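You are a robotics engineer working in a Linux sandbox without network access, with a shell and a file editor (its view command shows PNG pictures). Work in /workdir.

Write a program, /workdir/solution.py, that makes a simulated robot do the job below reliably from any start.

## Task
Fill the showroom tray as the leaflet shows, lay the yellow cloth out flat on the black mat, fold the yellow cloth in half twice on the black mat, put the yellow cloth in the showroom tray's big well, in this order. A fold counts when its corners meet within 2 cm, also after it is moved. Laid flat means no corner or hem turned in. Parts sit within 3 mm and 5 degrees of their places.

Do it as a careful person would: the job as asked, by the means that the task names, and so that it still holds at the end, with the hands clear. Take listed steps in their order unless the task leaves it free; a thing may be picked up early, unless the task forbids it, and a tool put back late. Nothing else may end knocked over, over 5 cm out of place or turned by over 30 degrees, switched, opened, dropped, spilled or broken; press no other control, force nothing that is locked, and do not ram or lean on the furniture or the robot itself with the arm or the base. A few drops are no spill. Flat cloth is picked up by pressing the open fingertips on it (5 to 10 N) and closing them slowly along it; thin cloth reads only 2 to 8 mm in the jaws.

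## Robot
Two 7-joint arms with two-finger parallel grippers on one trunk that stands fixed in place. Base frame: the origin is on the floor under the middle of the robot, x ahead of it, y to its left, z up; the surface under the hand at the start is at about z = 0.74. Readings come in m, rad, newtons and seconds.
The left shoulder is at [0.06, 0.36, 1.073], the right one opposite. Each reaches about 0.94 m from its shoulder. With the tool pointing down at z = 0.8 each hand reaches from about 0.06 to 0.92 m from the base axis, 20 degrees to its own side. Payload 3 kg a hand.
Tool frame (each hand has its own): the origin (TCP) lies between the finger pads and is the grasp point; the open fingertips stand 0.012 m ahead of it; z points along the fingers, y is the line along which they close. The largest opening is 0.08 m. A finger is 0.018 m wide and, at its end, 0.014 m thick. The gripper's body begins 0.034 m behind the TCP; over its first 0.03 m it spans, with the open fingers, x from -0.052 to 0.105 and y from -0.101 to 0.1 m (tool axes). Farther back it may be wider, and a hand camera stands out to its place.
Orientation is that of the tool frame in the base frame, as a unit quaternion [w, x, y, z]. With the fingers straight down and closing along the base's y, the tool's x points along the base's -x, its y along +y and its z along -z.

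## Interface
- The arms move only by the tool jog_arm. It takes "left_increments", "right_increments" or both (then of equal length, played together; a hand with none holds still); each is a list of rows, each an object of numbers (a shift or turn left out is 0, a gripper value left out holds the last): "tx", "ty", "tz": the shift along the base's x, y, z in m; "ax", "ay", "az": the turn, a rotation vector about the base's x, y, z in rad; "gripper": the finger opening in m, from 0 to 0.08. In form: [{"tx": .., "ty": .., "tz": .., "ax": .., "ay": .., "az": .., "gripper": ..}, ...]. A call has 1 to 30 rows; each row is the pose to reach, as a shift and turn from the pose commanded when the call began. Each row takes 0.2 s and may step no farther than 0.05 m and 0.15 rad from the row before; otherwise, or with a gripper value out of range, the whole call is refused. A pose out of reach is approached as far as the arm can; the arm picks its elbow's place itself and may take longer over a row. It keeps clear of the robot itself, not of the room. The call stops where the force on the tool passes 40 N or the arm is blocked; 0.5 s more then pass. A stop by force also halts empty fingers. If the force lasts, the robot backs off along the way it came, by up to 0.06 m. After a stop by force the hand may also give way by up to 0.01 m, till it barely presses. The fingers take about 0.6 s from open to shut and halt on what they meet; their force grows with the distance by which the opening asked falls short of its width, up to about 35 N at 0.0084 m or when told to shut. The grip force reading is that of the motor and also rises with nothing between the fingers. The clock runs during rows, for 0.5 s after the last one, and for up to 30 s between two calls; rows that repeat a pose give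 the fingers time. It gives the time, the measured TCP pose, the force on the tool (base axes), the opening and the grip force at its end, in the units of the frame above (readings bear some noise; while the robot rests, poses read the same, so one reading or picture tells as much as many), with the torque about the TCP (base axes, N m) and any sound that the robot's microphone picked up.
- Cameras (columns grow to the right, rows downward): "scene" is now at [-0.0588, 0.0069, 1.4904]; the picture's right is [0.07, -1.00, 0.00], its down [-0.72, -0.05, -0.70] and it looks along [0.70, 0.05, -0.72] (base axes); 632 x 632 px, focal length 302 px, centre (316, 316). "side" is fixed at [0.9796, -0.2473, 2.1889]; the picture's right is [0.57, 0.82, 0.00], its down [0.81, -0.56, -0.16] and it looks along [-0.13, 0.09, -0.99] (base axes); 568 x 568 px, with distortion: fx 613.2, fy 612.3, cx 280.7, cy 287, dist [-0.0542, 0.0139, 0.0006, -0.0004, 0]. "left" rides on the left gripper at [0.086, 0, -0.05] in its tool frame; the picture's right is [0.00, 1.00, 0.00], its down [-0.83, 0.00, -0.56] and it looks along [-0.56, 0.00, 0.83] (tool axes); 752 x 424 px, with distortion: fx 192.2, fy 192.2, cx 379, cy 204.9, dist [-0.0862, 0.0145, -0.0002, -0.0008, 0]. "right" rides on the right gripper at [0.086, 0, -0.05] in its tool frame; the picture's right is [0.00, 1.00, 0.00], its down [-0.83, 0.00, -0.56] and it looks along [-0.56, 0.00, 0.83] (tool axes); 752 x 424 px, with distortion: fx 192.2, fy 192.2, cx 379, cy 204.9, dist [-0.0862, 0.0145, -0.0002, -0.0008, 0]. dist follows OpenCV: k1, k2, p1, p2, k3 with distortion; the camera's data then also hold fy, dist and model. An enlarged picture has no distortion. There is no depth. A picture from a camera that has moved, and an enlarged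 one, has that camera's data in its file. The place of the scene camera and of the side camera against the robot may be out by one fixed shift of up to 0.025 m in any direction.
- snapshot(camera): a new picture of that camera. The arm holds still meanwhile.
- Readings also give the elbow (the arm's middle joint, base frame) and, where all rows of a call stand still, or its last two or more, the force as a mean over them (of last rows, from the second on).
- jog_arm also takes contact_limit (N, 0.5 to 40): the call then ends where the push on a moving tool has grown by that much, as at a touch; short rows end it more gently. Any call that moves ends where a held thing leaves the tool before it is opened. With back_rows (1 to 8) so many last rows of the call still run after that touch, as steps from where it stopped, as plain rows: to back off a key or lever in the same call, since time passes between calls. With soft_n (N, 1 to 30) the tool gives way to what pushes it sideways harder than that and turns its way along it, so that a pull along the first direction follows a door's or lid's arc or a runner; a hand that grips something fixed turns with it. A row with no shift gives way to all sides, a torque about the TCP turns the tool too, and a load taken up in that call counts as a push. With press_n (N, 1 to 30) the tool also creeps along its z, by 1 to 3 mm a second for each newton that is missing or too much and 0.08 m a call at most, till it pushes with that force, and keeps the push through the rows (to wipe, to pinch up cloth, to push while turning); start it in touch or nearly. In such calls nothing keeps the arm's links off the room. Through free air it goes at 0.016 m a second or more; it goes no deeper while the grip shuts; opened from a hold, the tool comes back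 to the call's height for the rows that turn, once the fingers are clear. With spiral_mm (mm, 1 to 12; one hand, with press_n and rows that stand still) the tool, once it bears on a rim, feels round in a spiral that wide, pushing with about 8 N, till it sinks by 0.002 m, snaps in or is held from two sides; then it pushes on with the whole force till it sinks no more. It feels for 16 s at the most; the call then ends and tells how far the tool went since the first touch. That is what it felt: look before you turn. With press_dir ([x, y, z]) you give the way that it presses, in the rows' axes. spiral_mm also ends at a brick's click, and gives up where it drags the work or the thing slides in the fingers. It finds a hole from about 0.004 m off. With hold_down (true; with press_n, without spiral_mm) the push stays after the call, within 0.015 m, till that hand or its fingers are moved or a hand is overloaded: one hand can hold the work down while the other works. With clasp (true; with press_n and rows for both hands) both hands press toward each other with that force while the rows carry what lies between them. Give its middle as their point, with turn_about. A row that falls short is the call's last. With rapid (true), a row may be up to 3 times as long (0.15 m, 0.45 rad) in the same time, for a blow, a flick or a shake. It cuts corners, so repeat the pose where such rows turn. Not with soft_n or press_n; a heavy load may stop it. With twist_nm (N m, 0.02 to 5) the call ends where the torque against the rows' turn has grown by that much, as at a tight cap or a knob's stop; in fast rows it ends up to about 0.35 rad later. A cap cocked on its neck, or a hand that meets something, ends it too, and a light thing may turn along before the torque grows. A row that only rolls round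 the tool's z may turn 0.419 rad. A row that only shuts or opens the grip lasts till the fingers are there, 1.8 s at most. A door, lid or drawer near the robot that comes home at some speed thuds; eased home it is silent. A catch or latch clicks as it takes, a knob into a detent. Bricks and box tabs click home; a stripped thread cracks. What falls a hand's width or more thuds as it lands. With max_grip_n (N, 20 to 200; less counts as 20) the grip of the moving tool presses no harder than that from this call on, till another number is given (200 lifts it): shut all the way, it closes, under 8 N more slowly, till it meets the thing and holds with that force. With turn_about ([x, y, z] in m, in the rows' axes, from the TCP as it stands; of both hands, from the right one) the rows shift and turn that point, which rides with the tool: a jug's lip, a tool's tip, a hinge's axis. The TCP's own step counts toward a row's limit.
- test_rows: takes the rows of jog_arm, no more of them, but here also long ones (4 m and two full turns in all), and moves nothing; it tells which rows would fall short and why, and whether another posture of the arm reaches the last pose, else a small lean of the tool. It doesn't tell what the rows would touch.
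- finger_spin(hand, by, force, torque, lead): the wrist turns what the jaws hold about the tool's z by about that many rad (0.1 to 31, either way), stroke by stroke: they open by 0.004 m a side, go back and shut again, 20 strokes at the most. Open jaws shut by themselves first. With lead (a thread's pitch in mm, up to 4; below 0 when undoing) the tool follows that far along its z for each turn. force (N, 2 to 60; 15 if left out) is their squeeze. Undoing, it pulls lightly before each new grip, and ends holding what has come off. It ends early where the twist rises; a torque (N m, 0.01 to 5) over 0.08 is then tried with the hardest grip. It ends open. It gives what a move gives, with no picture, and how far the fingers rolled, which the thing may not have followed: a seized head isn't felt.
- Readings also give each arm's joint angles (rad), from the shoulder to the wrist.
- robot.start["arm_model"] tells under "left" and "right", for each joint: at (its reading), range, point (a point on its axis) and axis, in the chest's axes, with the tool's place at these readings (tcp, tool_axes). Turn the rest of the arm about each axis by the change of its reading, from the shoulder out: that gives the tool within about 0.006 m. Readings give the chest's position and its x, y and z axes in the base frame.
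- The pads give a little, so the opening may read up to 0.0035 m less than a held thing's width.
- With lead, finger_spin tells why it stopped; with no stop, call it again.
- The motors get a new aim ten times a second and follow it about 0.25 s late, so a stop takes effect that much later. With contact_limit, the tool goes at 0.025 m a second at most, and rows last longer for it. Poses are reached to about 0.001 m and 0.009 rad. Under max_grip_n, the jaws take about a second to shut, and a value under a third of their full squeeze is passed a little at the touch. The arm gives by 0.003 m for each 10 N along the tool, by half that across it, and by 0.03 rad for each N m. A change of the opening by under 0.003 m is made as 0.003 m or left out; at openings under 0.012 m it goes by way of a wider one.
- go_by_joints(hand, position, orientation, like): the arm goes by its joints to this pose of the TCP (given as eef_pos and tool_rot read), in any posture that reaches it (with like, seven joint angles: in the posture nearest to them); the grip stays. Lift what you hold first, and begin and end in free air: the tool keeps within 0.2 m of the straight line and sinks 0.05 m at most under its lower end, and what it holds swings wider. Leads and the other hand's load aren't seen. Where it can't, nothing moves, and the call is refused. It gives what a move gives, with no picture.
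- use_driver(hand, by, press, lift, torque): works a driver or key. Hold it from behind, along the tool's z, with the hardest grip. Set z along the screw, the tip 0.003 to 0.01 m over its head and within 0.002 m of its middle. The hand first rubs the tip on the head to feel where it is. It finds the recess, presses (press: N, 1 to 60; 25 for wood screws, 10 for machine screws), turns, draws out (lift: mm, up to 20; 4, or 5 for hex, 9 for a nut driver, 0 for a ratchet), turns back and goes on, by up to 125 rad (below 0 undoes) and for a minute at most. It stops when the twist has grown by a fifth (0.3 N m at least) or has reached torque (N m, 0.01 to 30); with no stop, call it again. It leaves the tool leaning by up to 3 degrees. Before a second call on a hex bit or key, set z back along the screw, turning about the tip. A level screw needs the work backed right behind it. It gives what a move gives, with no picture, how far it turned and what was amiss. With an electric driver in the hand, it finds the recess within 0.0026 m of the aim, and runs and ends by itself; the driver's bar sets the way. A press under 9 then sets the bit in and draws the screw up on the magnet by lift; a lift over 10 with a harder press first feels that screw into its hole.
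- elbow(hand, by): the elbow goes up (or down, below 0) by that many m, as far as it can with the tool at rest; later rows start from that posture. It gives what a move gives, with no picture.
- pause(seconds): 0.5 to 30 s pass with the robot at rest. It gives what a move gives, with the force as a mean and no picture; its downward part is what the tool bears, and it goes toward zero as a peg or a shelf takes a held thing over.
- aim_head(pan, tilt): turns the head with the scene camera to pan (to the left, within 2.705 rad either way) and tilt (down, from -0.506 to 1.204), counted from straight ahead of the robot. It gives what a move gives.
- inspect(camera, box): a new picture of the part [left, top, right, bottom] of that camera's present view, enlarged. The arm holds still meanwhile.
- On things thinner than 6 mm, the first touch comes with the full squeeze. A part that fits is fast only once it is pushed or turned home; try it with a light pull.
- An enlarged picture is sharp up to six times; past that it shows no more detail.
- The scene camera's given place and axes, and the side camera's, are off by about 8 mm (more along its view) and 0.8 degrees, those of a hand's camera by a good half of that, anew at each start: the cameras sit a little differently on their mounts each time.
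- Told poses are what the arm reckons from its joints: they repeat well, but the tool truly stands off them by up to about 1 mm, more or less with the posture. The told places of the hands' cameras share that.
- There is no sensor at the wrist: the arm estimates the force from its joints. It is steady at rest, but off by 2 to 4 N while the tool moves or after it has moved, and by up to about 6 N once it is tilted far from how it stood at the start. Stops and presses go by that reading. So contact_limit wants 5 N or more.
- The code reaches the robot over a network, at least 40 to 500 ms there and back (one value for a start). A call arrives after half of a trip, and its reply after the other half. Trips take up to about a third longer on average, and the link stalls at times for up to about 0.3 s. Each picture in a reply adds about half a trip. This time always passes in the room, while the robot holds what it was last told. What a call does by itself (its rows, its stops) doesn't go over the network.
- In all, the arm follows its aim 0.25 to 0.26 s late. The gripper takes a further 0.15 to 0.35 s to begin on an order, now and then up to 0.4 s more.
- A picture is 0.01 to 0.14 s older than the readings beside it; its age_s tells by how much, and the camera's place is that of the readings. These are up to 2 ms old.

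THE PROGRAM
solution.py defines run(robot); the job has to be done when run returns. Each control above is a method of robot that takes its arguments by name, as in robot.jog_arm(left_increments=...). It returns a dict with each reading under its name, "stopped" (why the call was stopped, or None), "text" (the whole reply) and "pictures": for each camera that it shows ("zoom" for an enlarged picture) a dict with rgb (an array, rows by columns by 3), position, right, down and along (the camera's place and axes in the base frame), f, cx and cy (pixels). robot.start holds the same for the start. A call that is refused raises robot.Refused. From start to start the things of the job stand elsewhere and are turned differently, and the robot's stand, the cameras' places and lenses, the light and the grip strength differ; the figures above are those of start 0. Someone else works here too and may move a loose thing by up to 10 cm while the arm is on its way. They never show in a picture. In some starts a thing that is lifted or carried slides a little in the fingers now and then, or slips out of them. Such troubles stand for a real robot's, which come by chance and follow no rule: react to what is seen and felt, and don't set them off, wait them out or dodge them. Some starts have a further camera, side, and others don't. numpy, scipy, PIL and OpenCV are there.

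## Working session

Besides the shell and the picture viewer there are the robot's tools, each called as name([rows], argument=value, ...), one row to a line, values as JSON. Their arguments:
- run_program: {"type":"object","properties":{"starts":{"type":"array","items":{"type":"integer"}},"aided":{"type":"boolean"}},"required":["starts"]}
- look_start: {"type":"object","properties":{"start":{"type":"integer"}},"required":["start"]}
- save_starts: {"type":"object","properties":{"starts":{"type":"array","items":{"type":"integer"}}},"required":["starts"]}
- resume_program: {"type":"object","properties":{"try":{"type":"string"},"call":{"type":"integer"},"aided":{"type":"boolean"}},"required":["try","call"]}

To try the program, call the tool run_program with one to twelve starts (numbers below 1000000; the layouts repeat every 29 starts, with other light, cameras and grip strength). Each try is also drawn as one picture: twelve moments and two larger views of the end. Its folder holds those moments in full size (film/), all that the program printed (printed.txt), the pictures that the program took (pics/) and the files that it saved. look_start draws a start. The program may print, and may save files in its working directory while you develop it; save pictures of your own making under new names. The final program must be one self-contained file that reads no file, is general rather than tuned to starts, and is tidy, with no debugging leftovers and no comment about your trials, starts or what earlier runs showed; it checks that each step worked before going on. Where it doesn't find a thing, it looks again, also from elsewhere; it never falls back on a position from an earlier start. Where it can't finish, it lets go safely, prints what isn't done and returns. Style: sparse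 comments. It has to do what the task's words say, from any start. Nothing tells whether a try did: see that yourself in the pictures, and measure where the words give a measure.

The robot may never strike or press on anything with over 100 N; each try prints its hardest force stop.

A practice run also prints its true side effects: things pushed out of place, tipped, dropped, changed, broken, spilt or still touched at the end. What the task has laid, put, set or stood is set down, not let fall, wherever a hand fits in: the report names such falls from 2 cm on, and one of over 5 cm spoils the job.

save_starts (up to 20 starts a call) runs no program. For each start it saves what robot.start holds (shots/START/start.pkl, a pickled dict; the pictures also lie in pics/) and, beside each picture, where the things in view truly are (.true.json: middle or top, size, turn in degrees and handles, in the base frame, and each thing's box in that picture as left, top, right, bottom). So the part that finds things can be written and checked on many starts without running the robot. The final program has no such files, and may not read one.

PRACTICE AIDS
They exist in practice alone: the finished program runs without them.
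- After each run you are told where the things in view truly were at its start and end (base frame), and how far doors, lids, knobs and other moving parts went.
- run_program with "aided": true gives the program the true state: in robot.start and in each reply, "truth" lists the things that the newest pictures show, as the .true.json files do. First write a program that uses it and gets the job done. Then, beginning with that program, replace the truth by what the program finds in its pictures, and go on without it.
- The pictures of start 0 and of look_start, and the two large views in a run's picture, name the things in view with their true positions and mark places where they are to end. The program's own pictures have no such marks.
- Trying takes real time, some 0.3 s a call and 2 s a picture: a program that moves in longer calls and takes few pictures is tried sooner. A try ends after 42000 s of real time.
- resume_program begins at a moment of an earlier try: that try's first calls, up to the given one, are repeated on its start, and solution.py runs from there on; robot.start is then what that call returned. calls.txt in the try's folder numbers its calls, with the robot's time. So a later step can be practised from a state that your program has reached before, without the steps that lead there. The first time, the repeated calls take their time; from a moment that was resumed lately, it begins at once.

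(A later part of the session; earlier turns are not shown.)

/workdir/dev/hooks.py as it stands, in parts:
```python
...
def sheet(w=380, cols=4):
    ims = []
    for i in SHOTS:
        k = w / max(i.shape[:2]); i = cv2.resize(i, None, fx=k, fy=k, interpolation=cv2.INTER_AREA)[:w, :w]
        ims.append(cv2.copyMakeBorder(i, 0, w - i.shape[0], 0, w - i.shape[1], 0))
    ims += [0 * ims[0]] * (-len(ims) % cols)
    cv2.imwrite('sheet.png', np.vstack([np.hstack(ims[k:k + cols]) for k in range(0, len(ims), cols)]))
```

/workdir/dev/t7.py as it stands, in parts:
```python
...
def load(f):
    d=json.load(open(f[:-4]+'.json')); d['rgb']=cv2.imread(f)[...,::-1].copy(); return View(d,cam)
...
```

```bash
cd /workdir && ls runs | tail -40; cat dev/heaps.py; sed -n 173,197p src/b_see.py; sed -n 317,333p src/b_see.py; cat dev/c9.py dev/c10.py dev/c11.py; ls shots | head -40
```

```text
017_start39
017_start44
017_start46
017_start49
017_start60
018_start65
018_start68
018_start73
018_start75
018_start89
019_start62
019_start70
019_start73
019_start80
019_start89
020_start62
020_start64
020_start80
021_start70
022_start70
023_start70
024_start70
025_start70
026_start70
027_start70
028_start70
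029_start70
030_start75
031_start75
032_start75
033_start75
034_start75
035_start75
036_start75
037_start75
038_start75
039_start75
040_start75
041_start75
042_start75
import pickle,cv2,numpy as np,json
ims=[]
for s in range(29):
    d=pickle.load(open(f'/workdir/shots/{s}/start.pkl','rb')); p=d['pictures']['left']
    T=json.load(open(f'/workdir/shots/{s}/pics/000_scene.true.json')); T=T if isinstance(T,list) else T['things']
    c=[t for t in T if 'cloth' in t['name']][0]; m=np.array(c['centre'])
    g=np.stack(np.meshgrid(m[0]+np.linspace(.16,-.16,200),m[1]+np.linspace(.16,-.16,200),indexing='ij'),-1)
    R=np.array([p['right'],p['down'],p['along']]).T
    def pr(P):
        q=(P-p['position'])@R; xy=q[...,:2]/q[...,2:]; r2=(xy**2).sum(-1,keepdims=True); k=p['dist']
        return (xy*(1+k[0]*r2+k[1]*r2*r2)*p['f']+[p['cx'],p['cy']]).astype(np.float32)
    px=pr(np.dstack([g,np.full((200,200),.75)]))
    im=cv2.remap(p['rgb'],px[...,0],px[...,1],cv2.INTER_CUBIC)[...,::-1].copy()
    for q in c['own_corners']: cv2.circle(im,(int((m[1]+.16-q[1])/.0016),int((m[0]+.16-q[0])/.0016)),3,(255,0,0),1)
    cv2.putText(im,'%d %.2f'%(s,c['lies_open']),(2,14),0,.5,(0,0,255),1); ims.append(im)
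ims+= [0*ims[0]]*3
cv2.imwrite('/workdir/tmp/m1.png',np.vstack([np.hstack(ims[k:k+8]) for k in range(0,32,8)]))
def paint(mask, view, points, grow=0):
    hull = cv2.convexHull(np.clip(view.project(points), -4000, 4000).round().astype(np.int32))
    cv2.fillConvexPoly(mask, hull, 1)
    if grow:
        cv2.polylines(mask, [hull], True, 1, 2 * grow)


def hand_mask(view):
    """The pixels that the grippers hide."""
    if 'hands' not in view.tints:
        mask = np.zeros(view.rgb.shape[:2], np.uint8)
        for name, (pos, rot, width) in view.hands.items():
            if name == view.camera.name:
                pieces = [cube([-0.012, 0, -0.058], [0.04, 0.101, 0.026])]
            else:
                pieces = [PALM, LENS, cube([0, 0, -0.22], [0.07, 0.07, 0.12])]
            for piece in pieces + [finger(width, 1), finger(width, -1)]:
                points = pos + piece @ rot.T
                depth = (points - view.eye) @ view.pose()[1][:, 2]
                if depth.min() > 0:
                    paint(mask, view, points, math.ceil(0.0008 * view.focal[0] / max(depth.mean(), 0.06)))
        view.tints['hands'] = mask
    return view.tints['hands']


def mesh(low, high, cell):
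    return np.stack(np.meshgrid(*(np.arange(a, b, cell) for a, b in zip(low, high)), indexing='ij'), -1)


def find_mat(views, tray, table):
    """The dark square beside the tray."""
    cell = 0.005
    grid = mesh(tray.pos[:2] + [-0.3, 0.1], tray.pos[:2] + [0.5, 1.0], cell)
    plan = sample(tint(views[0], 'dark'), views[0].project(np.dstack([grid, np.full(grid.shape[:2], table)])))
    gap = rim_distance(np.stack(np.mgrid[-42:43, -42:43], -1) * cell @ tray.rot[:2, :2], MAT.half, 0)
    inside, around = (gap < 0) & (gap > -0.025), (gap > 0) & (gap < 0.025)
    score = cv2.filter2D(plan, -1, inside / inside.sum() - around / around.sum())
    mat = Thing(MAT, None, at(grid[np.unravel_index(np.argmax(score), score.shape)], table + 0.002), tray.yaw)
    fit([mat], views, reaches=(0.015, 0.01, 0.006, 0.004, 0.003))
    return mat if mat.support > 0.4 else None



def job(robot):
    room = resumed(robot, 75); rig = room.rig; L, R = rig.arms; H = Hands(room)
    o = H.look()
    P, Q = near_tip(o, [0.656, 0.227]), near_tip(o, [0.72, 0.06])
    o = edge_round(H, P.pos + 0.026 * P.inward, Q.pos + 0.026 * Q.inward, None, xe=0.58)
def run(robot): guarded(robot, job)

def job(robot):
    room = resumed(robot, 75); rig = room.rig; L, R = rig.arms; H = Hands(room); H.where = np.array([0.68, 0.05])
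    o = H.look()
    P, Q = near_tip(o, [0.812, 0.157]).pos, near_tip(o, [0.559, 0.149]).pos; line = unit(P - Q); body = -perp(line)
    o = edge_round(H, P - 0.011 * line + 0.034 * body, Q + 0.011 * line + 0.034 * body, None, xe=0.63, yc=0.15, stretch=False); print(gaps4())
    o = fold1(H, o, 0.6, 0.17); peek('fold', H, L, (0.67, 0.3), 1.7, 0.08)
    o = fold2(H, o); peek('fold', H, L, H.where, 1.7, 0.08); peek('fold', H, L, H.where, 3.0, 0.08)
def run(robot): guarded(robot, job)

def job(robot):
    room = resumed(robot, 75); rig = room.rig; L, R = rig.arms; H = Hands(room); H.where = np.array([0.68, 0.05])
    o = H.look()
    P, Q = near_tip(o, [0.559, 0.149]), near_tip(o, [0.556, -0.086]); line = unit(P.pos - Q.pos); body = -perp(line)
    print(P, Q)
    o = edge_round(H, P.pos - 0.011 * line + 0.034 * body, Q.pos + 0.011 * line + 0.034 * body, None, xe=0.6, yc=0.08); print(gaps4())
def run(robot): guarded(robot, job)
0
1
10
11
12
13
14
15
16
17
18
19
2
20
21
22
23
24
25
26
27
28
3
4
5
6
7
8
9
```

View /workdir/start0/pics/000_scene.png

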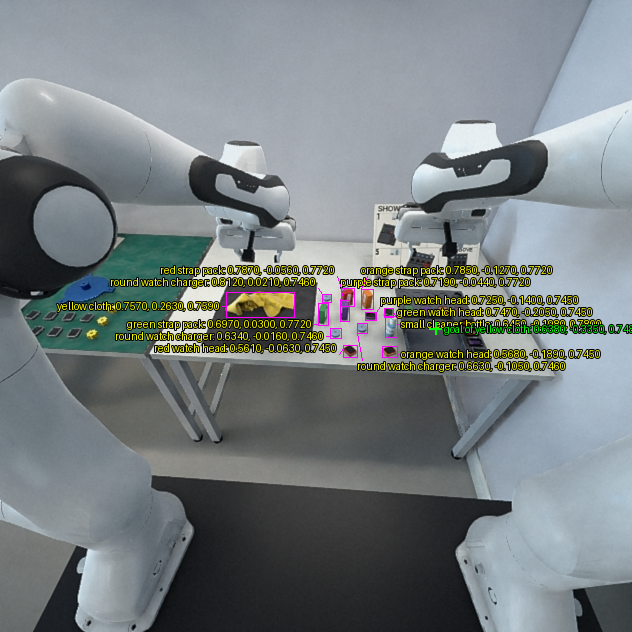

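```bash
cd /workdir && python3 dev/heaps.py && cp tmp/m1.png tmp/heaps.png && python3 - <<'E'
import cv2,numpy as np
ims=[cv2.imread(f'runs/0{k}_start75/sheet.png') for k in (31,32,33,34)]
ims=[i[:380] for i in ims]
cv2.imwrite('tmp/m2.png',np.vstack(ims)); print([cv2.imread(f'runs/0{k}_start75/sheet.png').shape for k in (30,31,32,33,34)])
E
for k in 31 32 33 34; do echo == $k; grep -v 'as much as was asked' runs/0${k}_start75/log.txt | cut -c1-220 | head -14; done; python3 - <<'E'
import json
T=json.load(open('/workdir/shots/0/pics/000_scene.true.json')); T=T if isinstance(T,list) else T['things']
print([t for t in T if 'cloth' in t['name'] or 'mat' in t['name']])
E
```

```text
[(380, 1520, 3), (380, 1520, 3), (1140, 1520, 3), (380, 1520, 3), (760, 1520, 3)]
== 31
slack [array(0.1892), array(0.0151)] 0.1308098606296568
pinch True 0.0018 0.002 [0.6746 0.2104 0.7675] [0.7185 0.0839 0.7655]
taut 0.15713693634490014 [-2.4, -6.1, -2.8] [-0.8, 7.4, -1.8]
640 taut [[714, 149, 792], [722, -39, 799], [676, -75, 1030], [692, 152, 1042]] 0.11 w [0.0018, 0.002]
666.9 edge [[812, 157, 744], [787, -60, 741], [556, -86, 744], [559, 149, 743]] 0.73 0.785
== 32
slack [array(0.0203), array(0.1052)] 0.23900002857418376
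   [676.8] left hand out of reach, approached as far as the arm can: row 14 (row 14: the arm is stretched; short by 0.007 m and 0.017 rad) | right hand out of reach, approached as far as the arm can: row 14 (row 14: the 
   [678.9] stopped in row 3 (left hand): the arm was blocked (arm near the other arm); the commanded pose is now the measured one
pinch True 0.002 0.0041 [0.8014 0.1219 0.7644] [0.5615 0.1162 0.7665]
   [701.2] right hand out of reach, approached as far as the arm can: row 2 (row 2: the arm would meet the other arm; short by 0.015 m and 0.105 rad)
701 taut [[793, 150, 868], [824, 20, 743], [559, -25, 743], [574, 113, 871]] 0.53 w [0.0018, 0.0041]
   [704.1] right hand out of reach, approached as far as the arm can: row 1 (row 1: the arm would meet the other arm; short by 0.017 m and 0.07 rad)
733.2 edge [[639, 275, 743], [787, 143, 743], [584, -23, 742], [622, 33, 745]] 0.49 0.772
[198. 262.  68. 243. 303. 198.]
rect [0.6219 0.1178] [ 0.1835 -0.1528] [0.1669 0.2004]
pinch False 0.002 0.0
750 mid [[712, 222, 743], [702, 217, 795], [620, 16, 745], [641, 81, 747]] 0.27 w [0.002, 0.0]
[ 53. 223.  68. 158. 226. 157.]
772.1 fold1 [[709, 225, 768], [668, 264, 796], [687, 110, 745], [705, 179, 747]] 0.26 0.796
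== 33
Tip(pos=array([0.549 , 0.1487]), inward=array([ 0.7325, -0.6807]), angle=1.5308767473660503, merit=0.9017556465741677) Tip(pos=array([ 0.5593, -0.086 ]), inward=array([0.5184, 0.8551]), angle=1.5101400977725856, merit=0.
slack [array(0.2264), array(0.191)] 0.21290703869179425
pinch True 0.0013 0.0018 [0.5841 0.1397 0.7659] [ 0.593  -0.074   0.7638]
taut 0.24910025480191111 [-1.3, -3.4, -1.7] [-0.6, 2.6, 0.7]
697 taut [[718, 209, 798], [689, -44, 818], [692, -50, 1010], [700, 186, 1007]] 0.09 w [0.0013, 0.0018]
724.4 edge [[822, 219, 744], [800, -49, 741], [608, -48, 741], [601, 160, 750]] 0.84 0.757
[269. 192. 208. 229. 342. 289.]
== 34
slide True [ 0.5416  0.1198  0.7552  3.1416 -0.012  -0.    ]
754.2 over [[702, 220, 744], [693, -37, 741], [532, -47, 743], [526, 173, 750]] 0.72 0.758
[257. 161. 220. 182. 317. 268.]
   [773.1] left hand out of reach, approached as far as the arm can: row 16 (row 16: the arm is stretched; short by 0.004 m and 0.0 rad)
slide False [ 0.8158  0.0998  0.7552  3.1436 -0.004   0.    ]
785.5 back [[852, 222, 744], [841, -41, 741], [582, -51, 741], [578, 219, 753]] 0.96 0.753
[263. 259. 270. 274. 384. 370.]
slide True [ 0.7146  0.2418  0.7552  1.568  -0.0057 -0.    ]
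807.5 left [[854, 328, 744], [840, 59, 743], [576, 54, 743], [578, 311, 743]] 0.96 0.761
[269. 264. 257. 277. 390. 364.]
slide True [ 0.7141  0.1903  0.7551  3.6345 -0.0019  0.0005]
slide True [ 0.7144  0.191   0.7553  4.1404 -0.0045  0.0002]
slide True [ 0.7136  0.1906  0.7554  4.7011 -0.0028 -0.    ]
840.6 turn [[672, 349, 743], [866, 219, 743], [727, 41, 743], [561, 173, 744]] 0.66 0.774
[{'name': 'yellow cloth', 'centre': [0.757, 0.263, 0.759], 'corners': [[0.731, 0.367, 0.743], [0.71, 0.378, 0.753], [0.747, 0.14, 0.743], [0.825, 0.144, 0.744]], 'top_z': 0.806, 'own_corners': [[0.731, 0.367, 0.743], [0.724, 0.287, 0.743], [0.747, 0.14, 0.743], [0.69, 0.222, 0.756]], 'lies_open': 0.25, 'box': [226, 292, 294, 317]}, {'name': 'black mat', 'top': [0.73, 0.24, 0.742], 'size': [0.36, 0.36], 'yaw': -90.0}]
```

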